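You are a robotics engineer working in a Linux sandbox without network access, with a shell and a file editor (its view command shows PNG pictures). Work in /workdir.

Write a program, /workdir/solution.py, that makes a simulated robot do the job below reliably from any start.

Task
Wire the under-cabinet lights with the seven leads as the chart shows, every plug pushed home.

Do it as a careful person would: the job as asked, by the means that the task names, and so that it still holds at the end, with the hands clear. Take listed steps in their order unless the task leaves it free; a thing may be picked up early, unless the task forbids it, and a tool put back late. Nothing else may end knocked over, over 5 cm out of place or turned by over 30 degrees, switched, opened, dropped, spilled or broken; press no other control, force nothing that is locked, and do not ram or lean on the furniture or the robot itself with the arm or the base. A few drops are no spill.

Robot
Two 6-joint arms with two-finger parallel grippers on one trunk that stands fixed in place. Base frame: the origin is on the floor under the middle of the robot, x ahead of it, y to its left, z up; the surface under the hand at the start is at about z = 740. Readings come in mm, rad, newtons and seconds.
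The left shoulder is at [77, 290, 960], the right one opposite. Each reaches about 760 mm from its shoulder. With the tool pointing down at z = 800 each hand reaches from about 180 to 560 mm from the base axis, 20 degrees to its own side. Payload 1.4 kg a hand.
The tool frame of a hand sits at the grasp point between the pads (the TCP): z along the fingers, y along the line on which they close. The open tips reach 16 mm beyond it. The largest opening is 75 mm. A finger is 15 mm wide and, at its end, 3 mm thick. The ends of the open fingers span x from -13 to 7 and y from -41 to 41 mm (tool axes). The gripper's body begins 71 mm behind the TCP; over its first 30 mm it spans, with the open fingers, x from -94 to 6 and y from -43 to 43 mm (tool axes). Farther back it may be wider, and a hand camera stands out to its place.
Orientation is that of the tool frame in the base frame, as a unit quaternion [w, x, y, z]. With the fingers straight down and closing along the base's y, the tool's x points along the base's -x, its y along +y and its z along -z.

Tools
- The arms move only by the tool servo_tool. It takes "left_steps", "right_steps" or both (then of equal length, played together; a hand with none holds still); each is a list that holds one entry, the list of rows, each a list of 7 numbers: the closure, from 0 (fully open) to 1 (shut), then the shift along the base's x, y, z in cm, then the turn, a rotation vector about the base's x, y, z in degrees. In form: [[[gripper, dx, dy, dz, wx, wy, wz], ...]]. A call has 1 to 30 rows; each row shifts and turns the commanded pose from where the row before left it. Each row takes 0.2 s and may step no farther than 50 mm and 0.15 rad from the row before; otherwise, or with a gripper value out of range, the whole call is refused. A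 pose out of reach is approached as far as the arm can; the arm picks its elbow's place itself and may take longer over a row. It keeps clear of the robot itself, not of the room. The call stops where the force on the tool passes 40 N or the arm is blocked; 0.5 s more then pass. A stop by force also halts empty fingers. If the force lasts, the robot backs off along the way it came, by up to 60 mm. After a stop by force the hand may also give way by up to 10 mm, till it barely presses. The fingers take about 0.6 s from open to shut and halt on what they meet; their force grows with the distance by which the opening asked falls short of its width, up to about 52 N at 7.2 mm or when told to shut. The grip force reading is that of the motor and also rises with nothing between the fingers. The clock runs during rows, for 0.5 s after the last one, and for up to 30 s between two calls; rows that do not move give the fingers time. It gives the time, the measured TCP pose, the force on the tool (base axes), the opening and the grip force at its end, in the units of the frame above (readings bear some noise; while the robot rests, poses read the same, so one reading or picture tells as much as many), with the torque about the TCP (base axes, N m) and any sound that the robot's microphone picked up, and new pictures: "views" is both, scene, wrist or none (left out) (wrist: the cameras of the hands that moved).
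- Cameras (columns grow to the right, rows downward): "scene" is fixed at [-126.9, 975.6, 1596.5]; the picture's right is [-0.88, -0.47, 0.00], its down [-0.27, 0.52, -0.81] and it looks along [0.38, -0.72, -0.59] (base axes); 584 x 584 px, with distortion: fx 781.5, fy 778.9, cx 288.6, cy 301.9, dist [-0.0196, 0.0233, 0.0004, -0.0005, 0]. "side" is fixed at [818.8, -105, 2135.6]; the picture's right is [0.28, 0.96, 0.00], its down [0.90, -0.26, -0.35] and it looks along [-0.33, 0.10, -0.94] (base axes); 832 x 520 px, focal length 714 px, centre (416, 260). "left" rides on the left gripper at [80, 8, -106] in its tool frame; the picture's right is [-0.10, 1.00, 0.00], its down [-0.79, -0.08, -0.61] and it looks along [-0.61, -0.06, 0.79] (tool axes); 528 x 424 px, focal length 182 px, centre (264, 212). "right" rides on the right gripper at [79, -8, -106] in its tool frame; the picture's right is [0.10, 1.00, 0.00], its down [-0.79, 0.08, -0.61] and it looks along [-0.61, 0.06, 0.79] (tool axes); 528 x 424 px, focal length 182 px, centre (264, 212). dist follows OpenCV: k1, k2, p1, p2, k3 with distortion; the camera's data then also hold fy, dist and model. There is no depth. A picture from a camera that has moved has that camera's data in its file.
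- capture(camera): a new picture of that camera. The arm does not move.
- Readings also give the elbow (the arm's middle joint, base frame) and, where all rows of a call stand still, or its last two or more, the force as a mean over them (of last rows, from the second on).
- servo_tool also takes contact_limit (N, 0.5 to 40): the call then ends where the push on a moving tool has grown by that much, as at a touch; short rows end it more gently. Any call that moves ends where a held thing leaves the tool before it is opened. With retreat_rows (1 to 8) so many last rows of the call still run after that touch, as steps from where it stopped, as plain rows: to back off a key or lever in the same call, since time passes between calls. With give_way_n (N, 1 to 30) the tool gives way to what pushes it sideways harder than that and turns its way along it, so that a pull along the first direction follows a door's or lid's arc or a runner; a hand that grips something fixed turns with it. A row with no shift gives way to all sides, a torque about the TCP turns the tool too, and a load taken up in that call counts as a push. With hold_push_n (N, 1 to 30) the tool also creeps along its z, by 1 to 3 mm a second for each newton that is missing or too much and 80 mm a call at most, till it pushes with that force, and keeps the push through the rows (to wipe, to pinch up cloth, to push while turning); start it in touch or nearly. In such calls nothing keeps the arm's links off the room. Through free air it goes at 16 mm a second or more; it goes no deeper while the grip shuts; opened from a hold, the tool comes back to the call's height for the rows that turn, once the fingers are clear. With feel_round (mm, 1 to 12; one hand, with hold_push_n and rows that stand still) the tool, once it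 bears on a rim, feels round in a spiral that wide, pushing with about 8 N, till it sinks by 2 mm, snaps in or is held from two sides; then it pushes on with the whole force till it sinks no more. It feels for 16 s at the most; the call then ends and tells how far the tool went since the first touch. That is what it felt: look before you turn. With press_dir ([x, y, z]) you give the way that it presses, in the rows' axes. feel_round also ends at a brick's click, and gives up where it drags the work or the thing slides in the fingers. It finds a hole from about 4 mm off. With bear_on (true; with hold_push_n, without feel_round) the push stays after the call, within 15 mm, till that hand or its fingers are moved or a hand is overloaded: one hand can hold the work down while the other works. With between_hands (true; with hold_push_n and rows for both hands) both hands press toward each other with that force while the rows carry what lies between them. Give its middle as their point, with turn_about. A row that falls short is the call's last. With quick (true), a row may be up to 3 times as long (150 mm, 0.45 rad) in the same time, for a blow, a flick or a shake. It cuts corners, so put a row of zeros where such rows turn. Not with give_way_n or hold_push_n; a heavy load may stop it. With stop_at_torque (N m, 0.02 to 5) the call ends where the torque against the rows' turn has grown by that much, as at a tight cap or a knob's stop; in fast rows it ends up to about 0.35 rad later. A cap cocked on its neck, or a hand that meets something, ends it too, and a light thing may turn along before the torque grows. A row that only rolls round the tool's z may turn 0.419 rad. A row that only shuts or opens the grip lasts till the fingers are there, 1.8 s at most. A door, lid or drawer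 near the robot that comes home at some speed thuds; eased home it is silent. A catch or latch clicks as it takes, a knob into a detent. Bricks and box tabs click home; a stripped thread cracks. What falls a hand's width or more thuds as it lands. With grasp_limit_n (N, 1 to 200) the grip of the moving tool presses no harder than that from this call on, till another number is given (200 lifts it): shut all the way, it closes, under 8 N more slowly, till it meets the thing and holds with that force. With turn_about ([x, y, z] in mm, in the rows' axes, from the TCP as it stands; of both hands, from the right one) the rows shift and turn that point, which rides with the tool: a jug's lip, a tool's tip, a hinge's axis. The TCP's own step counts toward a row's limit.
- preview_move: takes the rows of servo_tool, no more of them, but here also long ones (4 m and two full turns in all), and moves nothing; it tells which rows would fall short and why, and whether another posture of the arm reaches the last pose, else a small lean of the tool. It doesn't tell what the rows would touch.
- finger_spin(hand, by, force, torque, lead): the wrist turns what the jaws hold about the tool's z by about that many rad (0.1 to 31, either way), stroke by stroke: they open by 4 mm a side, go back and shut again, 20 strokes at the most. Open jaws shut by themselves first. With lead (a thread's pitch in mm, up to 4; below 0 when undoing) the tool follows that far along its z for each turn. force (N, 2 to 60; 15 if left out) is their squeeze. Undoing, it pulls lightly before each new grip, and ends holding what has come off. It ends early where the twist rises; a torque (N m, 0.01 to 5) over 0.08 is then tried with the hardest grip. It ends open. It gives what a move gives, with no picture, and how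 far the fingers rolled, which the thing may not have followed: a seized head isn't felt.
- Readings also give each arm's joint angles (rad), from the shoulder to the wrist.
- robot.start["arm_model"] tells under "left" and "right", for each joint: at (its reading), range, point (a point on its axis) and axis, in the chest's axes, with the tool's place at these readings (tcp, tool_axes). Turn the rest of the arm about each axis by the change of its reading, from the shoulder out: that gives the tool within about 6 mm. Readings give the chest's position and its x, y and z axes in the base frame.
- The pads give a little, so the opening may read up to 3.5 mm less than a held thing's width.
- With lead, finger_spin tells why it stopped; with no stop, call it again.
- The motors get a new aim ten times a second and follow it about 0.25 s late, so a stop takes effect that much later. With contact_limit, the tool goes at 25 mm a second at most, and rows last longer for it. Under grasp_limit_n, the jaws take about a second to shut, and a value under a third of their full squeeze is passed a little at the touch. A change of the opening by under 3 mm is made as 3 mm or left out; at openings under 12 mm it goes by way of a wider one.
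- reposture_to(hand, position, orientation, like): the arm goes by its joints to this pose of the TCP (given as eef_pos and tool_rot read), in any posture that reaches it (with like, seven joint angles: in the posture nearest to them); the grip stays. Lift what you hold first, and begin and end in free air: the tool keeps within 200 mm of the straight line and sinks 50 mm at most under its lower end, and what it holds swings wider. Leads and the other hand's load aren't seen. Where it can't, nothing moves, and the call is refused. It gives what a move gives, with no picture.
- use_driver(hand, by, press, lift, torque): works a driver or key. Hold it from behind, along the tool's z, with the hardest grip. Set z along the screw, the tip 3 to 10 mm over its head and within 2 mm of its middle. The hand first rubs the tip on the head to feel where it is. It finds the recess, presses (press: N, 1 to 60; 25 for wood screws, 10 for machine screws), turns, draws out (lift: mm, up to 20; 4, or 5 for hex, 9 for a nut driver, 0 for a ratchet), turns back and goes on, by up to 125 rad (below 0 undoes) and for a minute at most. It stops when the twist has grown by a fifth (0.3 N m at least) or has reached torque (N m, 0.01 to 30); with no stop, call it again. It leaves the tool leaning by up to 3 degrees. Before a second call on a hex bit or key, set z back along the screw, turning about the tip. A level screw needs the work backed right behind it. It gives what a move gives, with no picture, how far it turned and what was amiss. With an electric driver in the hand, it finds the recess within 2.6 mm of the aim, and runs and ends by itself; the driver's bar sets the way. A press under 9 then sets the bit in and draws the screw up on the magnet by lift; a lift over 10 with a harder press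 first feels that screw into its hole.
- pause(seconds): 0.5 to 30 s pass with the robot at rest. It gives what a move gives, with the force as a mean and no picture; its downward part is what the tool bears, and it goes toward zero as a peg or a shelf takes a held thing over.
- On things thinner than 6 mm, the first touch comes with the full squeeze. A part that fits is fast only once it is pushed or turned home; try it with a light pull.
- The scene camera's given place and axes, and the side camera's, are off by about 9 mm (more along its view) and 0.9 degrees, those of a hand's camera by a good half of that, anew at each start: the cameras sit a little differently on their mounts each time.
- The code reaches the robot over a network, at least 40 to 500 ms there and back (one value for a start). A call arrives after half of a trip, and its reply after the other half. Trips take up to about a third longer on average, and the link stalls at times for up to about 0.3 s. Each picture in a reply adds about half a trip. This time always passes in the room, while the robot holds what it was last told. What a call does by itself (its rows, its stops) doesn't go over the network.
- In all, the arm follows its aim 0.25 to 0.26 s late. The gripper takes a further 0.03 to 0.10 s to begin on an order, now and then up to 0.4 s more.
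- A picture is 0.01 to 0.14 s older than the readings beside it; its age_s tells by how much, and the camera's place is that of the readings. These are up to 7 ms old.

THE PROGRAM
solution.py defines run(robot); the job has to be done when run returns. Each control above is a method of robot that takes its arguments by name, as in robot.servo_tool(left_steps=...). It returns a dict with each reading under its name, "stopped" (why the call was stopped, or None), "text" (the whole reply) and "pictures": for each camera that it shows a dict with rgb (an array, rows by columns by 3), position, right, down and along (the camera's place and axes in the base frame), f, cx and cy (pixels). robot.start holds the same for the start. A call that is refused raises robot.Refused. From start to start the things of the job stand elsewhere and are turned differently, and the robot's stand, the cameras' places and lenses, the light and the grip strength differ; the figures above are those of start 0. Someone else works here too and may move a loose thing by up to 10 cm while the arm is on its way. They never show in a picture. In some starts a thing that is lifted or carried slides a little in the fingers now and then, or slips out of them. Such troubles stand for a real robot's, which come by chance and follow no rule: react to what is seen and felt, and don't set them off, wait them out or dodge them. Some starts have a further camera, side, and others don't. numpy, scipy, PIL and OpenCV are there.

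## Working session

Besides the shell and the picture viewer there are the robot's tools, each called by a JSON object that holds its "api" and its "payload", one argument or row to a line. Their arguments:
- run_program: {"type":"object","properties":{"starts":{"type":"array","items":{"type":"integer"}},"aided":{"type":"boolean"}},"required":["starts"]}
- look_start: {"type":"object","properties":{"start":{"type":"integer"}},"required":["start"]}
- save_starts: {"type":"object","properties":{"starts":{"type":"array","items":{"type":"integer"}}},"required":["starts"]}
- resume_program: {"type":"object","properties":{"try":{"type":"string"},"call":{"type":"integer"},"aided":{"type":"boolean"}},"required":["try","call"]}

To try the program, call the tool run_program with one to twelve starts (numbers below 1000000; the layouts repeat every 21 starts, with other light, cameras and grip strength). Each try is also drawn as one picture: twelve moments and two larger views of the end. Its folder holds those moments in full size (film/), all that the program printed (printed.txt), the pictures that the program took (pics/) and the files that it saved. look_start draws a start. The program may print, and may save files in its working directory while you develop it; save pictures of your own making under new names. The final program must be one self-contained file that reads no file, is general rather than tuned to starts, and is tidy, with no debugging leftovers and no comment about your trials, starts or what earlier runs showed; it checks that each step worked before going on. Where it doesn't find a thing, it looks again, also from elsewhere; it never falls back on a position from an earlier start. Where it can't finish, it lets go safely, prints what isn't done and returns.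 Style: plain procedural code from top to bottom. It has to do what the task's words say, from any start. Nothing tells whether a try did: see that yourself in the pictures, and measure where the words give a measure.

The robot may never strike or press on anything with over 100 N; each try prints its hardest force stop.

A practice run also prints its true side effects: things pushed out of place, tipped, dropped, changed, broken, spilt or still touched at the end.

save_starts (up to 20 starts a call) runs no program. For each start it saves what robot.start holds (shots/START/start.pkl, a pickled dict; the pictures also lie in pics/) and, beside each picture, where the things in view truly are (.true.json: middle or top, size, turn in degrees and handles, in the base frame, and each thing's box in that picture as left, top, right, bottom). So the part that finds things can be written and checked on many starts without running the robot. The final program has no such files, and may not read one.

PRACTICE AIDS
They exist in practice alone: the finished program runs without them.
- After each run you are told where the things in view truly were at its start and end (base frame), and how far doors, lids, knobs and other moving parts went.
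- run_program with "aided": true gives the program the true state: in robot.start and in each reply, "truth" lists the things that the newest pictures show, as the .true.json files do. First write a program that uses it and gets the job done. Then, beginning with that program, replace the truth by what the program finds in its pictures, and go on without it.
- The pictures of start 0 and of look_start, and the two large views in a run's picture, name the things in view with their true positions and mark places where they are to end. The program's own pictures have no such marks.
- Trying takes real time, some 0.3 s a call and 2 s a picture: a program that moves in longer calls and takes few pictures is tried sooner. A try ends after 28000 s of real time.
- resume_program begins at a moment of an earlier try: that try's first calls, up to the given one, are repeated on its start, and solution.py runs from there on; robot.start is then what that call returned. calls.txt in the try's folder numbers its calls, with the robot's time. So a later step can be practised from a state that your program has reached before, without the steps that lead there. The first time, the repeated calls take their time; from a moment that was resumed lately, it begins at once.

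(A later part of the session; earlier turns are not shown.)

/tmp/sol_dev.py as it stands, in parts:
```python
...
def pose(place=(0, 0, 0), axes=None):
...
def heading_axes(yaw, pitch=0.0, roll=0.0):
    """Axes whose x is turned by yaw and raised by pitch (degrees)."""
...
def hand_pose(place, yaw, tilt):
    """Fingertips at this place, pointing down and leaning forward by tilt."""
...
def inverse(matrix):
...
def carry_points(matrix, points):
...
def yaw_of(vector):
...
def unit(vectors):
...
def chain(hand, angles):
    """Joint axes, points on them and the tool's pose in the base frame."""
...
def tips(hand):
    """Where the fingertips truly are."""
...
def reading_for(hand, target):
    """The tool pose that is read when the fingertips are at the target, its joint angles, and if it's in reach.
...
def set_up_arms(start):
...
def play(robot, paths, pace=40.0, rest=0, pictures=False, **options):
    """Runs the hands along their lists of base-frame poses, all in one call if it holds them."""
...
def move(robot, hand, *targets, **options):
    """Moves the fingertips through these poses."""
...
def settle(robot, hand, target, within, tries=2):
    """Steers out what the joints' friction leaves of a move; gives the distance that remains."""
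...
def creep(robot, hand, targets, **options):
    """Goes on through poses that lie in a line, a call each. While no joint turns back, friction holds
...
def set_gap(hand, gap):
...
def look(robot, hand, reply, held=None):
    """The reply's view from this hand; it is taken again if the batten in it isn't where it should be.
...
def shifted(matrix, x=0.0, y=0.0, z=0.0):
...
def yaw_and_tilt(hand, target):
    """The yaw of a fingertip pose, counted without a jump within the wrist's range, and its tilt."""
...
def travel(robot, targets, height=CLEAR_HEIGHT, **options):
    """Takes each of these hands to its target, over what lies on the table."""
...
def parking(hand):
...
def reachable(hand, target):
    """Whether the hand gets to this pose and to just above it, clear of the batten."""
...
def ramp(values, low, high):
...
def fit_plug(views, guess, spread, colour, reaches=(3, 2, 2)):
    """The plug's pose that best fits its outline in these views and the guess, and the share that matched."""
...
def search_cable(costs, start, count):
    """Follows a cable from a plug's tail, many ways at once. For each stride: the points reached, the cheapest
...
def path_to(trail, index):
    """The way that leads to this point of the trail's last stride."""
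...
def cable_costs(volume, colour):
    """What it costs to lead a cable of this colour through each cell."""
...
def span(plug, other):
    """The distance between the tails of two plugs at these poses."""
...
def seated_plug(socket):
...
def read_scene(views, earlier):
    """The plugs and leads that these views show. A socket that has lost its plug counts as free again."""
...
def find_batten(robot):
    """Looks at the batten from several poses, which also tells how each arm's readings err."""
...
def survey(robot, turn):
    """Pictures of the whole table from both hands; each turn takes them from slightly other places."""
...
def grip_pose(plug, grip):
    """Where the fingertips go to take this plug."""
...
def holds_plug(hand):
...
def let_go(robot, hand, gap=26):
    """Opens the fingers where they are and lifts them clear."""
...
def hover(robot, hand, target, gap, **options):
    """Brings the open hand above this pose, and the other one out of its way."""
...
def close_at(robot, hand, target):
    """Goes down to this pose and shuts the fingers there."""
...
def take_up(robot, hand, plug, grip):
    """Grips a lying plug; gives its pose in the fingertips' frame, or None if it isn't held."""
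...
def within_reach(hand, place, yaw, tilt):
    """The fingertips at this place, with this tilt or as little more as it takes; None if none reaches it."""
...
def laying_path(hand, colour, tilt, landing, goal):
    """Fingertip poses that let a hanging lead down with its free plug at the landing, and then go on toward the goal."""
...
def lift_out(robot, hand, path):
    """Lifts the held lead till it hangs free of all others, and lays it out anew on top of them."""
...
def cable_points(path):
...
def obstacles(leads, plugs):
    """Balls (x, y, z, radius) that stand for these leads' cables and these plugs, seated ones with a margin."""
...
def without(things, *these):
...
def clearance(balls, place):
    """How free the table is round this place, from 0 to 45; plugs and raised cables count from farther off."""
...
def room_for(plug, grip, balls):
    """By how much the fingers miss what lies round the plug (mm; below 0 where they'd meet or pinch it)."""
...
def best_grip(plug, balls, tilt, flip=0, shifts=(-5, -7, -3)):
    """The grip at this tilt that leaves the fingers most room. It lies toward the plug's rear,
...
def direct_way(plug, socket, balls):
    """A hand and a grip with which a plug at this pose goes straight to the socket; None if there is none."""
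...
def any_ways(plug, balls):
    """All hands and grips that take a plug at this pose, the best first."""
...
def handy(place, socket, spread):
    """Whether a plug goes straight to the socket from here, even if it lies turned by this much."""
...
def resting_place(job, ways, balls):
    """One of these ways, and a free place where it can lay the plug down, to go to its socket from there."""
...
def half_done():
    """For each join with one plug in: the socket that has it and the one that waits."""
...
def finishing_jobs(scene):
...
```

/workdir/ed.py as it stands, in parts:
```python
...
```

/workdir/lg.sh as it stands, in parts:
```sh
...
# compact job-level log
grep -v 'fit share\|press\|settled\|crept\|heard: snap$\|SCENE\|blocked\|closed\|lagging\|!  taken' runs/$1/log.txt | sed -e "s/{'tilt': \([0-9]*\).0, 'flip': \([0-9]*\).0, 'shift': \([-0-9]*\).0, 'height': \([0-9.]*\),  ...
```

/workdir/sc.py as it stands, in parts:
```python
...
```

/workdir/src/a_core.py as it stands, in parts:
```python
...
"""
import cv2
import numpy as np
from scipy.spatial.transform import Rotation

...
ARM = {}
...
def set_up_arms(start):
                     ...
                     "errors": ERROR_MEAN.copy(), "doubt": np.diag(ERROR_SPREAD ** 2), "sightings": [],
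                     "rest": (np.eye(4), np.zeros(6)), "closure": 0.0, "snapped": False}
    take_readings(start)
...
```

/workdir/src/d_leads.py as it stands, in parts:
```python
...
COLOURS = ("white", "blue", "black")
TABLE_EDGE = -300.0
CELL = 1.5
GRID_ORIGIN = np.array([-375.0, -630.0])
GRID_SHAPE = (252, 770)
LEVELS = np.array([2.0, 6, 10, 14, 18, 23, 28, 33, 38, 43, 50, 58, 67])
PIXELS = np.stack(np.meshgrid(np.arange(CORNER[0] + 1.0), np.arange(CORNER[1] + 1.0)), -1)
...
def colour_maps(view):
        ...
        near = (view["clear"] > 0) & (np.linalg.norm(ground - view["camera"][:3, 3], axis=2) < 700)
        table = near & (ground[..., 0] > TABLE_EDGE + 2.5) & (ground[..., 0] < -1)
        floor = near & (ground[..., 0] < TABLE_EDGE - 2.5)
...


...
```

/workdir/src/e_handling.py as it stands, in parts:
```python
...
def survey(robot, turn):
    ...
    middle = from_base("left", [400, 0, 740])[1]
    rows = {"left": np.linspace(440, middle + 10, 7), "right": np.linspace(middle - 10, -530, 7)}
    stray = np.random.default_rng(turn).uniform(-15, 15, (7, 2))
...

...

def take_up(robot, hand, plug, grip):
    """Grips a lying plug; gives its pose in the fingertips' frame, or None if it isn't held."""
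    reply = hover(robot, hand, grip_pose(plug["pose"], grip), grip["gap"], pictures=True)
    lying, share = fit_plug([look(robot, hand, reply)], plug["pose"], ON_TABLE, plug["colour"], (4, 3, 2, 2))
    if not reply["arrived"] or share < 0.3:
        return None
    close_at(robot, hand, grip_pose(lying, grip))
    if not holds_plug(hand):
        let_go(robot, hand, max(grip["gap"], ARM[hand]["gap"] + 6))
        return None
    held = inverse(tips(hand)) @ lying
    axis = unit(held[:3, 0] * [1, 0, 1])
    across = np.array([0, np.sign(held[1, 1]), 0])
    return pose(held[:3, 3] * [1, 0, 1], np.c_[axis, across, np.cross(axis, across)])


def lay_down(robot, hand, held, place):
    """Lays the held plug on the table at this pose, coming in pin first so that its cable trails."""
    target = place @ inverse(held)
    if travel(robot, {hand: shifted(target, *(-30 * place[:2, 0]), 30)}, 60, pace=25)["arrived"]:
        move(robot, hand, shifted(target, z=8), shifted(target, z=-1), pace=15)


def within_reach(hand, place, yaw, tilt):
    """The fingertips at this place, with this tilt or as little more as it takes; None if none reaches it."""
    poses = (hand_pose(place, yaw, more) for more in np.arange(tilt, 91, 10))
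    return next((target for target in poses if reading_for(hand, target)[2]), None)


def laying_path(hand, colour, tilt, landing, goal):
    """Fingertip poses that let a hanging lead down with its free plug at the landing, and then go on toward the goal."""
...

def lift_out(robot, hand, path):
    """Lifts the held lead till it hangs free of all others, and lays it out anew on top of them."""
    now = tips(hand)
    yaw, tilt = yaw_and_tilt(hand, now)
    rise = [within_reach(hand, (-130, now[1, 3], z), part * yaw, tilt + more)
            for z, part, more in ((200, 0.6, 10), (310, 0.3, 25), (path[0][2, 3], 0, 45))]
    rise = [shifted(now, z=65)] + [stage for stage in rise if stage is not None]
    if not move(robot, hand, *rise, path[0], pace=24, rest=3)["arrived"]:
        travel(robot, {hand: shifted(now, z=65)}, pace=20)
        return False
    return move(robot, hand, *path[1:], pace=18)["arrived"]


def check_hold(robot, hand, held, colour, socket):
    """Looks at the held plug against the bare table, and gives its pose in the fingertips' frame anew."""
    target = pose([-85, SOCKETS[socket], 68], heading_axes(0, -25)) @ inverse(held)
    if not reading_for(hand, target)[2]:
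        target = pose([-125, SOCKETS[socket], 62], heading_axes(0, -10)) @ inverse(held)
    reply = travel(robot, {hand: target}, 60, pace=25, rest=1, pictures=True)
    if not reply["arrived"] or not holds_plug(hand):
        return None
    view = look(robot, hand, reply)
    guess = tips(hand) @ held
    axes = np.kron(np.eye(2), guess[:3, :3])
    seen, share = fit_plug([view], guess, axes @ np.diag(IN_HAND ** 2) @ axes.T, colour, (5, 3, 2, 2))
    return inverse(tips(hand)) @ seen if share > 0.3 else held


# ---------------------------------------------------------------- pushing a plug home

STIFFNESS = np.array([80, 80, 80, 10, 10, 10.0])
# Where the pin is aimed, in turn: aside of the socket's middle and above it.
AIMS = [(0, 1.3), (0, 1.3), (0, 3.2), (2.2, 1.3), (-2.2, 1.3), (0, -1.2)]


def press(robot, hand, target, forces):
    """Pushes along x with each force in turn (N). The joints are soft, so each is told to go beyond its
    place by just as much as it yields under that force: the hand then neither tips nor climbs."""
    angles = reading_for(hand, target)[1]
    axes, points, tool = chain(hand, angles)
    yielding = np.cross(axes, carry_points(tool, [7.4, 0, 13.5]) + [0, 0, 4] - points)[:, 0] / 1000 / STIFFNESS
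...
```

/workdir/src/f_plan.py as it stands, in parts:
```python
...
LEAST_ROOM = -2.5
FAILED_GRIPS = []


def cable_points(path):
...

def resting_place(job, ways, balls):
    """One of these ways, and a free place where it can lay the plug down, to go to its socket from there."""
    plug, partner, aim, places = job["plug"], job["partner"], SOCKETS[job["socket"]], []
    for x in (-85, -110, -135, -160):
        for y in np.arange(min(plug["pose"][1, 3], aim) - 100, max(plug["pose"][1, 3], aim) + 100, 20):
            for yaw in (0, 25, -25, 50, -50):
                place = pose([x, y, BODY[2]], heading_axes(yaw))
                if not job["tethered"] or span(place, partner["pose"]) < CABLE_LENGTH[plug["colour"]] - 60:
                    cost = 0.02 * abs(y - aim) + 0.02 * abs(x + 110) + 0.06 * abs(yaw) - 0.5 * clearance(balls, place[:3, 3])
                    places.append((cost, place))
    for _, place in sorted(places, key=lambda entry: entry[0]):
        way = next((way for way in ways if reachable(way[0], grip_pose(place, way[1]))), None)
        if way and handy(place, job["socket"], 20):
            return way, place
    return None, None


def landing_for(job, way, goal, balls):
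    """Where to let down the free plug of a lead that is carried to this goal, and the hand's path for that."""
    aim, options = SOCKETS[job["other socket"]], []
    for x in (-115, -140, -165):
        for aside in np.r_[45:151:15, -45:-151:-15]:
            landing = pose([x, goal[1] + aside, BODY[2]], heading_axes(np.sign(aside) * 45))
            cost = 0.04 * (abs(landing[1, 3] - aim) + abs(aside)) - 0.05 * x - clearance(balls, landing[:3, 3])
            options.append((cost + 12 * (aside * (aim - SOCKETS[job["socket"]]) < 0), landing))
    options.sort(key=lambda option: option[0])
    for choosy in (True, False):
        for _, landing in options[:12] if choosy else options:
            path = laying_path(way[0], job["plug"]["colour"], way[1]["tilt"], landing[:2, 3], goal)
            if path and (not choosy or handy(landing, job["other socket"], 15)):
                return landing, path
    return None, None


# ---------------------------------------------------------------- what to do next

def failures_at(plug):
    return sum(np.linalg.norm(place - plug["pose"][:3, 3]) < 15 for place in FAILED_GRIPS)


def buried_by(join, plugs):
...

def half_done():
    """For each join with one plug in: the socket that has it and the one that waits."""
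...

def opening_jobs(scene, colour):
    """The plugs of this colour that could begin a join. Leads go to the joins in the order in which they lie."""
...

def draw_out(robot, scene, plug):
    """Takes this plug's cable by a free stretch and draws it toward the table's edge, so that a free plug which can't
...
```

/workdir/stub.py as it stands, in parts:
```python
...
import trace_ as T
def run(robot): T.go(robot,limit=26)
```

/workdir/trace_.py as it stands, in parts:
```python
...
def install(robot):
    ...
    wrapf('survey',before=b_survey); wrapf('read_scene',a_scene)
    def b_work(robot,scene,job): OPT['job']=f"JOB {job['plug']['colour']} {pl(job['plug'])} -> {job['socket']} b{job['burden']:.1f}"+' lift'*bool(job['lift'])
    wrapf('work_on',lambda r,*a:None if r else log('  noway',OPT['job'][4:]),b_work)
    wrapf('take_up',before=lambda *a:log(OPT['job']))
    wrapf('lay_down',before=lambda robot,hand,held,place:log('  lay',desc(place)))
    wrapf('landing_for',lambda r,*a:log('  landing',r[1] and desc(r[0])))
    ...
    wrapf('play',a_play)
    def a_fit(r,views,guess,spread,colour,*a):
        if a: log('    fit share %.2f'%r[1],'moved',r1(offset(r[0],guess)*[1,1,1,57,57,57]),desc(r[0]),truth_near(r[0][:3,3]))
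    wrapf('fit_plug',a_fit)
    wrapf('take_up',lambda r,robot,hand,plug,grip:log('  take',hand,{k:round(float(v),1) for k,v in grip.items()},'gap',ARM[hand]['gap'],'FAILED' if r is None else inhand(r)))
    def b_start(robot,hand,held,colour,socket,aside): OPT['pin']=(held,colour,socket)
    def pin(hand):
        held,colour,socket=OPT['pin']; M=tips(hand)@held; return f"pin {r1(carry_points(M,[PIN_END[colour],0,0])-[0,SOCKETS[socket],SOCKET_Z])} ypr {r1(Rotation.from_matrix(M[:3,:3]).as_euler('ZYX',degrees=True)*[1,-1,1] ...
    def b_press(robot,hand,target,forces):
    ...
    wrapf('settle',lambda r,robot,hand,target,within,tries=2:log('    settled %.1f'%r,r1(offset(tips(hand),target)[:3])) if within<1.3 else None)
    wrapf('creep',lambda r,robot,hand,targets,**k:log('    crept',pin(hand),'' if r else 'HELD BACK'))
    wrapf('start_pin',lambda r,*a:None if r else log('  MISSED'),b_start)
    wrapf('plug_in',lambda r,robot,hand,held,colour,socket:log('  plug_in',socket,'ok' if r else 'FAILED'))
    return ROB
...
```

View /workdir/v/a.png

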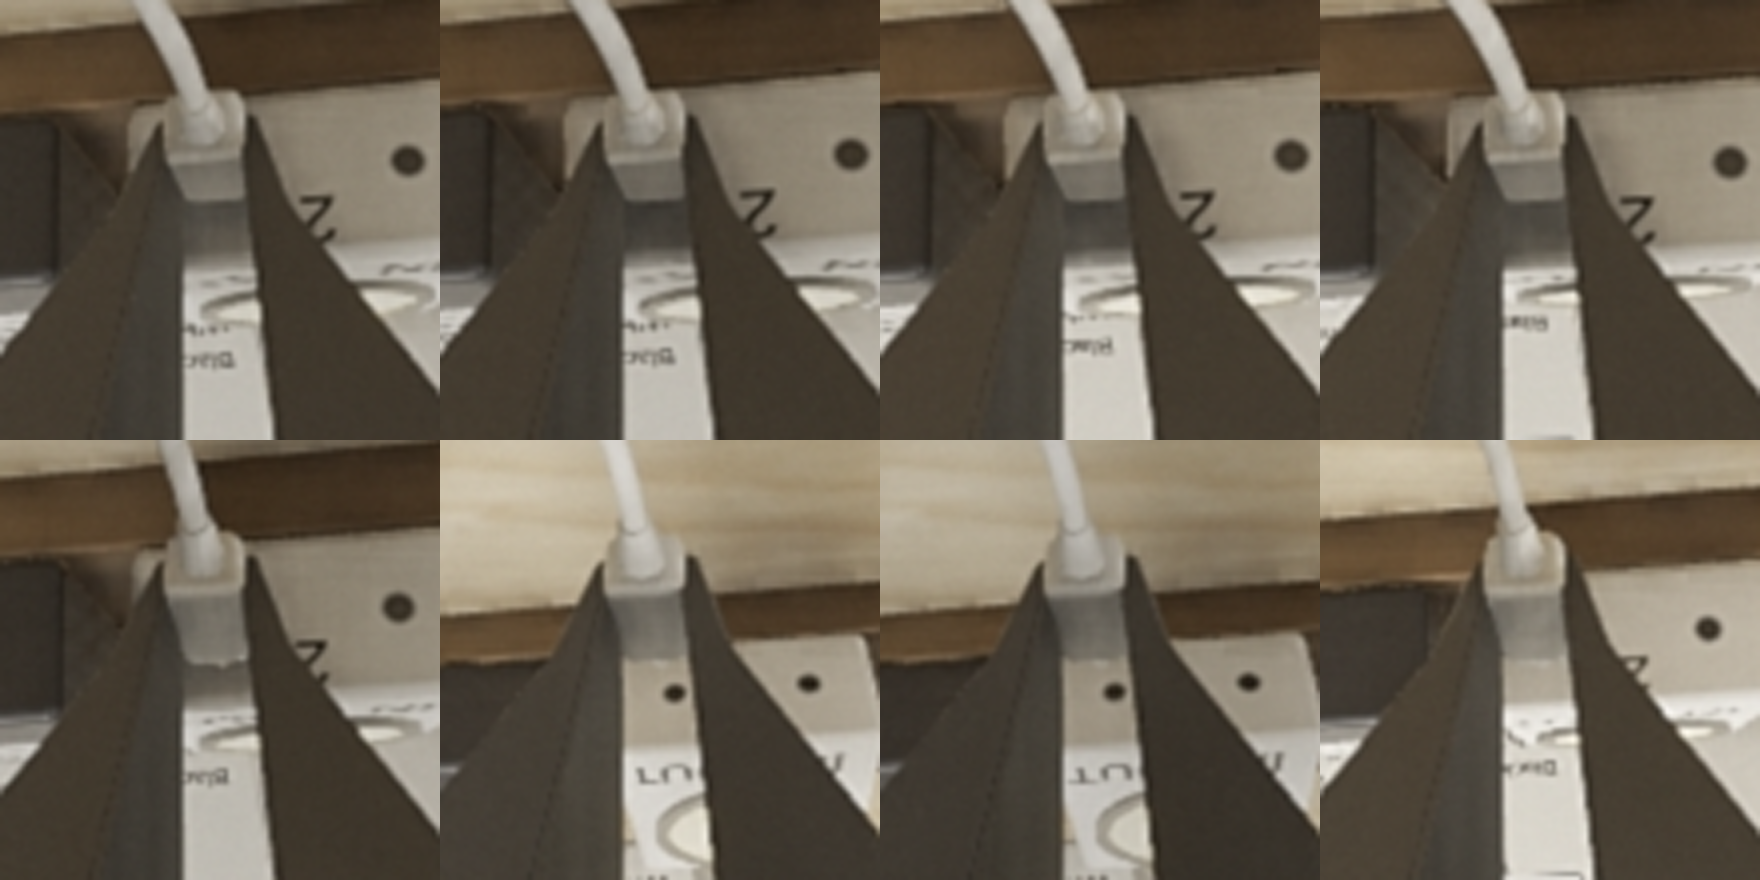

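```bash
cd /workdir && cp -r src src_023 && cat > /tmp/e1.py <<'E'
from ed import *
sub(A,'import cv2\nimport numpy as np\n','from collections import Counter\n\nimport cv2\nimport numpy as np\n')
sub(A,'"closure": 0.0, "snapped": False}','"closure": 0.0, "held": None, "snapped": False}')
sub(D,'''TABLE_EDGE = -300.0
CELL = 1.5
GRID_ORIGIN = np.array([-375.0, -630.0])
GRID_SHAPE = (252, 770)''','''TABLE_EDGE = -300.0
TABLE_ENDS = (-740.0, 630.0)
CELL = 1.5
GRID_ORIGIN = np.array([-375.0, -690.0])
GRID_SHAPE = (252, 860)''')
sub(D,'''        table = near & (ground[..., 0] > TABLE_EDGE + 2.5)''','''        near &= (ground[..., 1] > TABLE_ENDS[0]) & (ground[..., 1] < TABLE_ENDS[1])
        table = near & (ground[..., 0] > TABLE_EDGE + 2.5)''')
sub(E,'np.linspace(440, middle + 10, 7), "right": np.linspace(middle - 10, -530, 7)}','np.linspace(460, middle + 10, 7), "right": np.linspace(middle - 10, -555, 7)}')
between(E,'def take_up(','def within_reach(','''def take_up(robot, hand, plug, grip):
    """Grips a lying plug and notes its pose in the fingertips' frame; tells whether it is held."""
    reply = hover(robot, hand, grip_pose(plug["pose"], grip), grip["gap"], pictures=True)
    lying, share = fit_plug([look(robot, hand, reply)], plug["pose"], ON_TABLE, plug["colour"], (4, 3, 2, 2))
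    if not reply["arrived"] or share < 0.3:
        return False
    close_at(robot, hand, grip_pose(lying, grip))
    if not holds_plug(hand):
        let_go(robot, hand, max(grip["gap"], ARM[hand]["gap"] + 6))
        return False
    held = inverse(tips(hand)) @ lying
    axis = unit(held[:3, 0] * [1, 0, 1])
    across = np.array([0, np.sign(held[1, 1]), 0])
    ARM[hand]["held"] = pose(held[:3, 3] * [1, 0, 1], np.c_[axis, across, np.cross(axis, across)])
    return True


def hand_for(hand, plug):
    """Where the fingertips are when the plug that they hold is at this pose."""
    return plug @ inverse(ARM[hand]["held"])


def lay_down(robot, hand, place):
    """Lays the held plug on the table at this pose, coming in pin first so that its cable trails."""
    target = hand_for(hand, place)
    if travel(robot, {hand: shifted(target, *(-30 * place[:2, 0]), 30)}, 60, pace=25)["arrived"]:
        move(robot, hand, shifted(target, z=8), shifted(target, z=-1), pace=15)


''')
between(E,'def lift_out(',None,'''def lift_out(robot, hand, path):
    """Lifts the held lead till it hangs free of all others, and lays it out anew on top of them.
    Where it catches on the way up, it is let down again."""
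    now = tips(hand)
    yaw, tilt = yaw_and_tilt(hand, now)
    rise = [within_reach(hand, (-130, now[1, 3], z), part * yaw, tilt + more)
            for z, part, more in ((200, 0.6, 10), (310, 0.3, 25), (path[0][2, 3], 0, 45))]
    rise = [shifted(now, z=65)] + [stage for stage in rise if stage is not None]
    if not (move(robot, hand, *rise, pace=24, contact_limit=22)["arrived"]
            and move(robot, hand, path[0], pace=24, rest=3)["arrived"]):
        travel(robot, {hand: shifted(now, z=65)}, pace=20)
        return False
    return move(robot, hand, *path[1:], pace=18)["arrived"]


def fit_held_plug(view, fingers, held, colour):
    """The plug's pose in the fingertips' frame as this view shows it; it may have swivelled between the pads."""
    fits = [(0.3, held)]
    for swivel in (0, 9, -9, 18, -18, 27, -27):
        guess = fingers @ pose([0, 0, -5], heading_axes(0, swivel)) @ pose([0, 0, 5]) @ held
        axes = np.kron(np.eye(2), guess[:3, :3])
        seen, share = fit_plug([view], guess, axes @ np.diag(IN_HAND ** 2) @ axes.T, colour, (4, 3, 2, 2))
        fits.append((share - 0.06 * bool(swivel) - 0.002 * abs(swivel), inverse(fingers) @ seen))
    return max(fits, key=lambda fit: fit[0])[1]


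def check_hold(robot, hand, colour, socket):
    """Looks at the held plug against the bare table and notes how it lies in the fingers now.
    Tells whether it can be pushed home like that."""
    targets = [hand_for(hand, pose([x, SOCKETS[socket], z], heading_axes(0, pitch)))
               for x, z, pitch in ((-115, 60, -30), (-135, 52, -20), (-150, 46, -10))]
    target = next((target for target in targets if reading_for(hand, target)[2]), targets[-1])
    reply = travel(robot, {hand: target}, 60, pace=25, rest=1, pictures=True)
    if not reply["arrived"] or not holds_plug(hand):
        return False
    view = look(robot, hand, reply)
    ARM[hand]["held"] = fit_held_plug(view, tips(hand), ARM[hand]["held"], colour)
    home = hand_for(hand, pose([SEATED_X, SOCKETS[socket], SOCKET_Z]))
    return 24 < yaw_and_tilt(hand, home)[1] < 53 and reading_for(hand, home)[2]


# ---------------------------------------------------------------- pushing a plug home

STIFFNESS = np.array([80, 80, 80, 10, 10, 10.0])
# Where the pin is aimed, in turn: aside of the socket's middle and above it.
AIMS = [(0, 1.3), (0, 1.3), (0, 3.2), (0, 1.3), (2.2, 1.3), (-2.2, 1.3), (0, 1.3), (0, -1.2), (0, 4.8)]
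MISSES = Counter()


def press(robot, hand, target, forces):
    """Pushes along x with each force in turn (N). The joints are soft, so each is told to go beyond its
    place by just as much as it yields under that force: the hand then neither tips nor climbs."""
    angles = reading_for(hand, target)[1]
    axes, points, tool = chain(hand, angles)
    yielding = np.cross(axes, carry_points(tool, [7.4, 0, 13.5]) + [0, 0, 4] - points)[:, 0] / 1000 / STIFFNESS
    return play(robot, {hand: [chain(hand, angles + force * yielding)[2] for force in forces]}, pace=45)


def swell(force):
    """Forces that rise to this one, stay about it for a moment and fall off again."""
    rise = list(np.linspace(0, force, int(np.ceil(abs(force) / 3.9)) + 1))
    return rise[1:] + [0.92 * force, force] + rise[-2::-1]


def pin_end(hand, colour, socket):
    """Where the end of the held plug's pin is, from the middle of the socket's mouth."""
    return carry_points(tips(hand) @ ARM[hand]["held"], [PIN_END[colour], 0, 0]) - [0, SOCKETS[socket], SOCKET_Z]


def start_pin(robot, hand, colour, socket, aim):
    """Sets the pin into the mouth of the socket; tells whether the socket holds it against a light pull."""
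    mouth = hand_for(hand, pose([-PIN_END[colour], SOCKETS[socket] + aim[0], SOCKET_Z + aim[1]]))
    reply = move(robot, hand, shifted(mouth, -56, 0, 5), shifted(mouth, -42), pace=12, rest=1, pictures=True)
    look(robot, hand, reply, ARM[hand]["held"])
    if not (reply["arrived"] and holds_plug(hand)):
        return False
    move(robot, hand, shifted(mouth, -24), pace=6)
    if not creep(robot, hand, [shifted(mouth, x) for x in (-16, -10, -4, 6)], pace=3.0):
        return False
    depth, *aside = pin_end(hand, colour, socket) - [0, *aim]
    if np.linalg.norm(aside) > 3.5 and depth < 0:
        return False
    press(robot, hand, shifted(mouth, 2), swell(14) + [-2.5, -2.5])
    depth, *aside = pin_end(hand, colour, socket)
    return holds_plug(hand) and (ARM[hand]["snapped"] or (depth > -3 and np.linalg.norm(aside) < 6))


def stays_in(robot, hand, home):
    """Tries the plug with a light pull."""
    before = tips(hand)[0, 3]
    press(robot, hand, home, [-2, -4, -4, -4])
    firm = holds_plug(hand) and tips(hand)[0, 3] > before - 5
    press(robot, hand, home, [0])
    return firm


def push_home(robot, hand, home, forces):
    """Pushes harder and harder till the plug snaps in; tells whether it has."""
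    for force in forces:
        if ARM[hand]["snapped"] or not holds_plug(hand):
            break
        press(robot, hand, home, swell(force))
    return ARM[hand]["snapped"]


def grip_farther_back(robot, hand, home):
    """Takes a plug that stands in its socket by its rear, so that the fingers can't meet the unit before it is home."""
    target = shifted(home, SEATED_X - 9.5 - home[0, 3])
    set_gap(hand, 22)
    play(robot, {hand: [ARM[hand]["aim"]]}, rest=1)
    settle(robot, hand, target, 1.0, 3)
    set_gap(hand, 0)
    play(robot, {hand: [ARM[hand]["aim"]]}, rest=2)
    return shifted(target, 3.5)


def plug_in(robot, hand, colour, socket):
    """Takes the held plug to its socket and pushes it home. Where that fails, the plug is clear of the socket."""
    arm, seated = ARM[hand], pose([SEATED_X, SOCKETS[socket], SOCKET_Z])
    for _ in range(3):
        if not check_hold(robot, hand, colour, socket):
            return False
        aim, arm["snapped"] = AIMS[MISSES[socket] % len(AIMS)], False
        if start_pin(robot, hand, colour, socket, aim):
            home = shifted(hand_for(hand, seated), 0, *aim)
            if not push_home(robot, hand, home, (17, 21, 25, 27)) and stays_in(robot, hand, home):
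                home = grip_farther_back(robot, hand, home)
                arm["held"] = inverse(home) @ seated
                push_home(robot, hand, home, (21, 27, 31))
            if arm["snapped"] and stays_in(robot, hand, home):
                return True
            press(robot, hand, shifted(home, -20), swell(-14))
        MISSES[socket] += 1
        if not holds_plug(hand):
            return False
        move(robot, hand, shifted(tips(hand), -25, 0, 20))
    return False
''')
sub(F,'FAILED_GRIPS = []\n','FAILED_GRIPS = []\nDETOURS = Counter()\n')
between(F,'def resting_place(','def half_done(','''def resting_place(job, ways, balls):
    """One of these ways, and a free place where it can lay the plug down, to go to its socket from there.
    A plug that its cable keeps turning away is laid turned the other way."""
    plug, partner, aim, places = job["plug"], job["partner"], SOCKETS[job["socket"]], []
    against = -np.sign(yaw_of(plug["pose"][:3, 0])) * 25 * (DETOURS[job["socket"]] % 3)
    for x in (-85, -110, -135, -160):
        for y in np.arange(min(plug["pose"][1, 3], aim) - 100, max(plug["pose"][1, 3], aim) + 100, 20):
            for yaw in (0, 25, -25, 50, -50):
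                place = pose([x, y, BODY[2]], heading_axes(yaw))
                if not job["tethered"] or span(place, partner["pose"]) < CABLE_LENGTH[plug["colour"]] - 60:
                    cost = 0.02 * abs(y - aim) + 0.02 * abs(x + 110) + 0.06 * abs(yaw - against)
                    places.append((cost - 0.5 * clearance(balls, place[:3, 3]), place))
    for _, place in sorted(places, key=lambda entry: entry[0]):
        way = next((way for way in ways if reachable(way[0], grip_pose(place, way[1]))), None)
        if way and handy(place, job["socket"], 20):
            return way, place
    return None, None


def landing_for(job, way, goal, balls):
    """Where to let down the free plug of a lead that is carried to this goal, and the hand's path for that."""
    aim, options = SOCKETS[job["other socket"]], []
    for x in (-115, -140, -165):
        for aside in np.r_[30:151:15, -30:-151:-15]:
            landing = pose([x, goal[1] + aside, BODY[2]], heading_axes(np.sign(aside) * 45))
            cost = 0.04 * abs(landing[1, 3] - aim) + 0.15 * abs(abs(aside) - 70) - 0.05 * x - clearance(balls, landing[:3, 3])
            options.append((cost + 25 * (aside * (aim - SOCKETS[job["socket"]]) < 0), landing))
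    options.sort(key=lambda option: option[0])
    for choosy in (True, False):
        for _, landing in options[:12] if choosy else options:
            path = laying_path(way[0], job["plug"]["colour"], way[1]["tilt"], landing[:2, 3], goal)
            if path and (not choosy or handy(landing, job["other socket"], 15)):
                return landing, path
    return None, None


def siding_for(hand, colour, tilt, balls):
    """A free place beyond the last socket on this hand's side, where a lead is out of the way of all joins.
    Gives the poses for its two plugs and the hand's path, or None."""
    first = 450 if hand == "left" else -500
    for beyond in (0, 30, 60):
        for near, far in ((0, 75), (75, 0)):
            place = pose([-100, first + SIDE[hand] * (beyond + near), BODY[2]])
            landing = pose([-115, first + SIDE[hand] * (beyond + far), BODY[2]], heading_axes(SIDE[hand] * 0.6 * (far - near)))
            if min(clearance(balls, at[:3, 3]) for at in (place, landing)) > 40:
                path = laying_path(hand, colour, tilt, landing[:2, 3], place[:2, 3])
                if path and reachable(hand, hand_pose(place[:3, 3], 0, tilt)):
                    return place, landing, path
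    return None


# ---------------------------------------------------------------- what to do next

def failures_at(plug):
    return sum(np.linalg.norm(place - plug["pose"][:3, 3]) < 15 for place in FAILED_GRIPS)


def under_loop(join, plug):
    """How likely it is that the loop of this join, once it is made, lies on this plug."""
    left, right, (x, y, _) = SOCKETS[join[1]], SOCKETS[join[2]], plug["pose"][:3, 3]
    depth = 38 + (CABLE_LENGTH[join[0]] - 0.6 * (left - right)) / 2.1
    return ramp(y, right - 40, right - 10) * ramp(-y, -left - 40, -left - 10) * ramp(x, -depth - 50, -depth - 10)


def lies_ready(scene, lead, partner, socket, other):
    """Whether one plug of this lead gets to the socket without dragging the other or passing it, which would
    coil the cable, and without hooking a finished lead."""
    finished = [done for done in scene["leads"] if all(plug["socket"] for plug in done["plugs"])]
    if lead["path"] is None or (partner["pose"][1, 3] - SOCKETS[socket]) * np.sign(SOCKETS[other] - SOCKETS[socket]) < 0:
        return False
    own, loops = obstacles([lead], lead["plugs"]), obstacles(finished, [])
    apart = np.min(np.linalg.norm(own[::2, None, :2] - loops[None, ::2, :2], axis=2), initial=np.inf)
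    return apart > 6 and span(partner["pose"], pose([SEATED_X, SOCKETS[socket], SOCKET_Z])) < CABLE_LENGTH[lead["colour"]] - 130


''')
between(F,'def opening_jobs(','def draw_out(','''def loose_leads(scene):
    """The leads with no plug in, from left to right; a plug whose partner doesn't show stands for a lead."""
    leads = [lead for lead in scene["leads"] if not any(plug["socket"] for plug in lead["plugs"])]
    single = without(scene["plugs"], *[plug for lead in scene["leads"] for plug in lead["plugs"]])
    leads += [{"colour": plug["colour"], "plugs": [plug, plug], "path": None} for plug in single if not plug["socket"]]
    return sorted(leads, key=lambda lead: -sum(plug["pose"][1, 3] for plug in lead["plugs"]))


def opening_jobs(scene, colour):
    """The plugs of this colour that could begin a join. Leads go to the joins in the order in which they lie."""
    jobs, loose = [], loose_leads(scene)
    joins = [join for join in JOINS if join[0] == colour and join[1] not in TAKEN]
    made = [join for join in JOINS if join[1] in TAKEN]
    leads = [lead for lead in loose if lead["colour"] == colour]
    for rank, lead in enumerate(leads if joins else ()):
        plugs = sorted(lead["plugs"], key=lambda plug: -plug["pose"][1, 3])
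        ways = {join: SOCKETS[join[1]] + SOCKETS[join[2]] - sum(plug["pose"][1, 3] for plug in plugs) for join in joins}
        join = joins[rank] if len(leads) == len(joins) else min(joins, key=lambda join: abs(ways[join]))
        cover = [(max(under_loop(join, plug) for plug in other["plugs"]), other) for other in without(loose, lead)]
        burial = sum(share * (2.5 if other["colour"] == "black" else 5) for share, other in cover)
        for end, side in ((0, 0), (1, 1), (0, 1), (1, 0)):
            plug, partner, socket, other = plugs[end], plugs[1 - end], join[1 + side], join[2 - side]
            lift = end != side or not lies_ready(scene, lead, partner, socket, other)
            burden = burial + 3 * (lead["path"] is None) + 0.6 * lift + 0.3 * (end != side)
            burden += 0.4 * ((ways[join] > 0) == bool(side)) + 1.0 * (not handy(plug["pose"], socket, 0))
            burden += 1.5 * max([under_loop(done, plug) for done in made], default=0)
            jobs.append({"plug": plug, "partner": partner, "lead": lead, "socket": socket, "other socket": other,
                         "tethered": False, "lift": lift, "burden": burden,
                         "buries": [other for share, other in cover if share > 0.4]})
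    return jobs


def ranked(scene, jobs):
    """These jobs, the most promising first."""
    for job in jobs:
        job["balls"] = obstacles(scene["leads"], without(scene["plugs"], job["plug"]))
        job["others"] = obstacles(without(scene["leads"], job["lead"]), without(scene["plugs"], job["plug"], job["partner"]))
        room = best_grip(job["plug"]["pose"], job["balls"], TILTS[0])["room"]
        job["burden"] += 2 * ramp(-room, -2, 2) + 2 * failures_at(job["plug"])
    return sorted(jobs, key=lambda job: job["burden"])


def open_jobs(scene):
    """What could be done now. A lead that is begun is finished before the next, and the leads
    that a join would bury are set aside before it."""
    if half_done():
        return ranked(scene, finishing_jobs(scene))
    jobs = []
    for job in ranked(scene, [job for colour in COLOURS for job in opening_jobs(scene, colour)]):
        jobs += ranked(scene, [{"plug": plug, "partner": partner, "lead": lead, "socket": None, "burden": 0.0}
                               for lead in job["buries"] if DETOURS["aside"] < 5
                               for plug, partner in (lead["plugs"], lead["plugs"][::-1])])
        jobs.append(job)
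    return jobs


def set_aside(robot, job):
    """Lays a lead beyond the end of the batten; False if there is no way to begin."""
    plug = job["plug"]
    for hand, grip in any_ways(plug["pose"], job["balls"]):
        siding = not grip["flip"] and siding_for(hand, plug["colour"], grip["tilt"], job["others"])
        if siding:
            if take_up(robot, hand, plug, grip):
                DETOURS["aside"] += 1
                if lift_out(robot, hand, siding[2]):
                    plug["pose"], job["partner"]["pose"] = siding[:2]
                if holds_plug(hand):
                    lay_down(robot, hand, plug["pose"])
                let_go(robot, hand)
            else:
                FAILED_GRIPS.append(plug["pose"][:3, 3])
            return True
    return False


def work_on(robot, job):
    """Plugs one plug in, or brings it to where that can be done; False if there is no way to begin."""
    plug, socket = job["plug"], job["socket"]
    if failures_at(plug) >= 2:
        return False
    if socket is None:
        return set_aside(robot, job)
    way, place = direct_way(plug["pose"], socket, job["balls"]), None
    if way is None:
        way, place = resting_place(job, any_ways(plug["pose"], job["balls"]), job["others" if job["lift"] else "balls"])
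    if way is None:
        return False
    hand, grip = way
    if not take_up(robot, hand, plug, grip):
        FAILED_GRIPS.append(plug["pose"][:3, 3])
        return True
    if job["lift"] and not grip["flip"]:
        landing, path = landing_for(job, way, (-85, SOCKETS[socket]) if place is None else place[:2, 3], job["others"])
        if path and lift_out(robot, hand, path):
            job["partner"]["pose"] = landing
            job["balls"] = np.vstack([job["others"], obstacles([], [job["partner"]])])
        elif path:
            FAILED_GRIPS.extend([plug["pose"][:3, 3]] * 2)
            place = plug["pose"]
    if place is None and plug_in(robot, hand, plug["colour"], socket):
        TAKEN[socket] = plug["colour"]
        plug.update(seated_plug(socket))
    elif holds_plug(hand):
        if place is None:
            place = resting_place(job, [way], job["balls"])[1]
        else:
            DETOURS[socket] += 1
        plug["pose"] = plug["pose"] if place is None else place
        lay_down(robot, hand, plug["pose"])
    let_go(robot, hand)
    return True


''')
between(F,'def draw_out(',None,'''def cable_grips(scene, plug):
    """Places to take this plug's cable, the best first: how far along it, the hand and the fingertips' pose.
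    They lie near the plug, or near the far end if the plug is seated."""
    whole, tethered = CABLE_LENGTH[plug["colour"]], bool(plug["socket"])
    first, last = (int(length / STRIDE) for length in ((whole - 150, whole - 55) if tethered else (45, 150)))
    path = path_to(search_cable(cable_costs(scene["volume"], plug["colour"]), plug["pose"], last + 1), 0)
    balls = obstacles(scene["leads"], scene["plugs"])
    own = np.linalg.norm(balls[:, None, :2] - cable_points(path)[:, :2], axis=2).min(1) < 3.5
    balls, options = balls[~own | (balls[:, 3] > 2)], []
    for index in range(first, last + 1):
        run = (path[index + 1] - path[index - 1]) * (1 if tethered else -1)
        spot = {"pose": pose(path[index], heading_axes(yaw_of(run)))}
        for tilt, flip in ((15, 0), (0, 0), (0, 180), (15, 180)) if path[index, 0] > TABLE_EDGE + 10 else ():
            grip = {"tilt": tilt, "flip": flip, "shift": 0, "height": 5, "gap": 20}
            worth = room_for(spot["pose"], grip, balls) - 0.15 * abs(index - (last - 5 if tethered else first + 5))
            worth -= 0.01 * flip + 4 * failures_at(spot) + 0.2 * path[index, 2]
            worth -= 3 * (not tethered) * max([under_loop(join, spot) for join in JOINS if join[1] in TAKEN], default=0)
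            options += [(worth, index * STRIDE, hand, grip_pose(spot["pose"], grip)) for hand in HANDS]
    return [option[1:] for option in sorted(options, key=lambda option: -option[0])], balls


def draw_out(robot, scene, plug):
    """Takes this plug's cable by a free stretch, to bring a plug that can't be seen or gripped into the open.
    A loose lead is set aside; else the cable is drawn toward the table's edge. False if there is no way to begin."""
    grips, balls = cable_grips(scene, plug)
    sidings = {hand: not plug["socket"] and siding_for(hand, plug["colour"], 15, balls) for hand in HANDS}
    for length, hand, target in grips:
        middle, reach = (plug["pose"][1, 3], length - 20) if plug["socket"] else (target[1, 3], 230)
        yaw, ends = yaw_and_tilt(hand, target)[0], []
        for y in sorted(middle + np.arange(-80, 81, 20), key=lambda y: 0.03 * abs(y - target[1, 3]) - clearance(balls, [-120, y])):
            x = max(-38 - np.sqrt(reach ** 2 - (y - middle) ** 2), -245)
            ends.append([hand_pose([x + 125, y, 70], yaw / 2, 10), hand_pose([x, y, 14], yaw / 2, 10)])
        stages = reachable(hand, target) and next((end for end in ends if all(reachable(hand, at) for at in end)), None)
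        if stages:
            FAILED_GRIPS.append(target[:3, 3])
            if hover(robot, hand, target, 20)["arrived"]:
                close_at(robot, hand, target)
                if 1 < ARM[hand]["gap"] < 6 and not sidings[hand]:
                    move(robot, hand, shifted(target, z=55), *stages, pace=18, contact_limit=22)
                elif 1 < ARM[hand]["gap"] < 6:
                    place, _, path = sidings[hand]
                    lift_out(robot, hand, path + [hand_pose([-190, place[1, 3], 14], 0, 0)])
                let_go(robot, hand)
            return True
    return False


def wire_up(robot, leads=()):
    """Looks over the table and does the next job, till all plugs are in or nothing helps any more."""
    views, idle = [], 0
    for turn in range(70):
        views = survey(robot, turn) + (views[:14] if idle else [])
        scene = read_scene(views, leads)
        leads = scene["leads"]
        if len(TAKEN) == 2 * len(JOINS) or idle > 4:
            return
        jobs = open_jobs(scene)
        stuck = [seated_plug(socket) for socket, _ in half_done()] or [job["plug"] for job in jobs]
        busy = any(work_on(robot, job) for job in jobs) or (idle and any(draw_out(robot, scene, plug) for plug in stuck))
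        idle = 0 if busy else idle + 1


def run(robot):
    set_up_arms(robot.start)
    for record in (TAKEN, MISSES, FAILED_GRIPS, DETOURS):
        record.clear()
    if not find_batten(robot):
        print("Not done: the batten with the lights wasn't found; no lead is plugged in.")
        return
    wire_up(robot)
    travel(robot, {hand: parking(hand) for hand in HANDS})
    for colour, first, second in JOINS:
        if first not in TAKEN or second not in TAKEN:
            print(f"Not done: the {colour} lead from {first} to {second}.")
''')
T='trace_.py'
sub(T,"def b_work(robot,scene,job): OPT['job']=f\"JOB {job['plug']['colour']} {pl(job['plug'])} -> {job['socket']} b{job['burden']:.1f}\"+' lift'*bool(job['lift'])","def b_work(robot,job): OPT['job']=f\"JOB {job['plug']['colour']} {pl(job['plug'])} -> {job['socket'] or 'ASIDE'} b{job['burden']:.1f}\"+' lift'*bool(job.get('lift'))")
sub(T,"lambda robot,hand,held,place:log('  lay'","lambda robot,hand,place:log('  lay'")
sub(T,"""    def a_fit(r,views,guess,spread,colour,*a):
        if a:""","""    def a_held(r,view,fingers,held,colour):
        tr=truth_near((fingers@r)[:3,3]); log('    hold',inhand(held),'->',inhand(r),desc(fingers@r),tr)
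        pickle.dump(({k:(cv2.imencode('.png',np.rint(x).astype(np.uint8))[1] if k=='image' else x) for k,x in view.items() if k in('hand','image','gap','camera','clear')},fingers,held,colour,tr),open(f"hold{ROB.n+OPT['base']}.pkl",'wb'))
    wrapf('fit_held_plug',a_held)
    wrapf('check_hold',lambda r,*a:None if r else log('  BAD HOLD'))
    def a_fit(r,views,guess,spread,colour,*a):
        if spread is S.ON_TABLE:""")
sub(T,"'FAILED' if r is None else inhand(r)))","inhand(ARM[hand]['held']) if r else 'FAILED'))")
sub(T,"def b_start(robot,hand,held,colour,socket,aside): OPT['pin']=(held,colour,socket)","def b_start(robot,hand,colour,socket,aside): OPT['pin']=(colour,socket)")
sub(T,"held,colour,socket=OPT['pin']; M=tips(hand)@held;","colour,socket=OPT['pin']; M=tips(hand)@ARM[hand]['held'];")
sub(T,"lambda r,robot,hand,held,colour,socket:log('  plug_in'","lambda r,robot,hand,colour,socket:log('  plug_in'")
sub(T,"""log('    crept',pin(hand),'' if r else 'HELD BACK'))""","""log('    crept',pin(hand),'' if r else 'HELD BACK'))
    def b_creep(robot,hand,targets,**k): pass""")
E
PYTHONPATH=/workdir python /tmp/e1.py && sed -i 's/    def b_creep(robot,hand,targets,\*\*k): pass//' trace_.py && sed -i "s/grep -v 'fit share/grep -v '   hold \\\\|fit share/" lg.sh && cat > t16.py <<'E'
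from sc import *
L=[('013_start0',1),('013_start3',1),('013_start5',1),('013_start11',1)]+[(f'023_start{s}',n) for s in (21,22,23,25) for n in (1,)]+[('023_start21',5),('023_start23',6),('023_start25',5),('023_start22',6)]
for run,n in L:
    V,e=load_scene(f'runs/{run}/scene{n:02}.pkl'); t=time.time(); scene=S.read_scene(V,e); t1=time.time(); jobs=S.open_jobs(scene); t2=time.time()
    print(run[-2:],n,len(TAKEN),'%.1f %.1f'%(t1-t,t2-t1),' | '.join(f"{j['plug']['colour'][:3]} {pl(j['plug'])[:10]} {j['socket']} {j['burden']:.1f} {'L'*bool(j.get('lift'))}" for j in jobs[:5]))
    print('     sidings',[(lambda s:s and (s[0][1,3],s[1][1,3]))(S.siding_for(h,'black',35,S.obstacles(scene['leads'],scene['plugs']))) for h in HANDS])
E
python t16.py
```

```text
t0 1 0 3.6 1.4 whi (-62,331,7 1 IN 1.0  | whi (-87,277,7 2 OUT 1.4  | bla (-120,-347 None 0.0  | bla (-123,-287 None 0.0  | whi (-202,-378 4 OUT 1.6 
     sidings [(np.float64(450.0), np.float64(525.0)), (np.float64(-500.0), np.float64(-575.0))]
t3 1 0 3.0 1.4 whi (-79,-422, 4 OUT 0.6  | whi (-83,-482, 5 IN 1.0  | whi (-83,-482, 4 OUT 1.5 L | whi (-79,-422, 5 IN 1.9 L | bla (-101,-277 None 0.0 
     sidings [(np.float64(450.0), np.float64(525.0)), (np.float64(-530.0), np.float64(-605.0))]
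t5 1 0 2.9 0.9 whi (-158,331, 1 IN 0.0  | whi (-75,-382, 5 IN 0.0  | whi (-181,276, 2 OUT 0.4  | whi (-44,-330, 4 OUT 0.4  | whi (-181,276, 1 IN 0.9 L
     sidings [(np.float64(450.0), np.float64(525.0)), (np.float64(-500.0), np.float64(-575.0))]
11 1 0 2.8 1.1 whi (-131,320, 1 IN 0.0  | whi (-72,-457, 4 OUT 0.0  | whi (-104,266, 2 OUT 0.4  | whi (-104,266, 1 IN 0.9 L | whi (-96,-512, 4 OUT 0.9 L
     sidings [(np.float64(450.0), np.float64(525.0)), (np.float64(-560.0), np.float64(-635.0))]
21 1 0 3.0 1.4 whi (-62,331,7 1 IN 1.0  | whi (-86,276,7 2 OUT 1.4  | bla (-120,-347 None 0.0  | bla (-123,-287 None 0.0  | whi (-201,-379 4 OUT 1.6 
     sidings [(np.float64(450.0), np.float64(525.0)), (np.float64(-500.0), np.float64(-575.0))]
22 1 0 3.3 1.6 whi (-156,283, 2 OUT 0.0  | whi (-189,-383 4 OUT 0.0  | whi (-152,344, 1 IN 0.4  | whi (-182,-443 5 IN 0.4  | whi (-152,344, 2 OUT 0.9 L
     sidings [(np.float64(450.0), np.float64(525.0)), (np.float64(-500.0), np.float64(-575.0))]
23 1 0 3.2 1.0 whi (-86,-418, 4 OUT 0.0  | whi (-79,-477, 5 IN 0.4  | whi (-79,-477, 4 OUT 0.9 L | whi (-69,300,7 2 OUT 1.0  | whi (-86,-418, 5 IN 1.3 L
     sidings [(np.float64(450.0), np.float64(525.0)), (np.float64(-530.0), np.float64(-605.0))]
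25 1 0 3.0 1.1 whi (-112,-378 4 OUT 0.0  | whi (-111,-438 5 IN 0.4  | whi (-111,-438 4 OUT 0.9 L | whi (-112,-378 5 IN 1.3 L | bla (-88,-191, None 0.0 
     sidings [(np.float64(450.0), np.float64(525.0)), (np.float64(-500.0), np.float64(-575.0))]
21 5 4 2.8 1.2 bla (-123,-287 None 0.0  | bla (-120,-347 None 2.0  | whi (-118,-233 4 IN 2.5  | bla (-123,-287 None 0.0  | bla (-120,-347 None 2.0 
     sidings [(np.float64(450.0), np.float64(525.0)), (np.float64(-500.0), np.float64(-575.0))]
23 6 4 2.6 0.8 bla (-130,-334 None 0.0  | bla (-137,-274 None 0.0  | whi (-163,-128 4 IN 3.1 L | bla (-130,-334 None 0.0  | bla (-137,-274 None 0.0 
     sidings [(np.float64(450.0), np.float64(525.0)), (np.float64(-500.0), np.float64(-575.0))]
25 5 4 2.6 0.9 bla (-107,-249 None 0.0  | bla (-88,-191, None 0.0  | whi (-152,-183 4 IN 2.1 L | bla (-107,-249 None 0.0  | bla (-88,-191, None 0.0 
     sidings [(np.float64(450.0), np.float64(525.0)), (np.float64(-500.0), np.float64(-575.0))]
22 6 4 2.8 1.2 bla (-182,-252 None 0.0  | bla (-181,-192 None 0.0  | whi (-64,-235, 4 IN 1.7  | bla (-182,-252 None 0.0  | bla (-181,-192 None 0.0 
     sidings [(np.float64(450.0), np.float64(525.0)), (np.float64(-500.0), np.float64(-575.0))]
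```

```bash
cd /workdir && cp stub.py solution.py && sed -i 's/limit=26/limit=32/' stub.py solution.py
```

```text
(no output)
```

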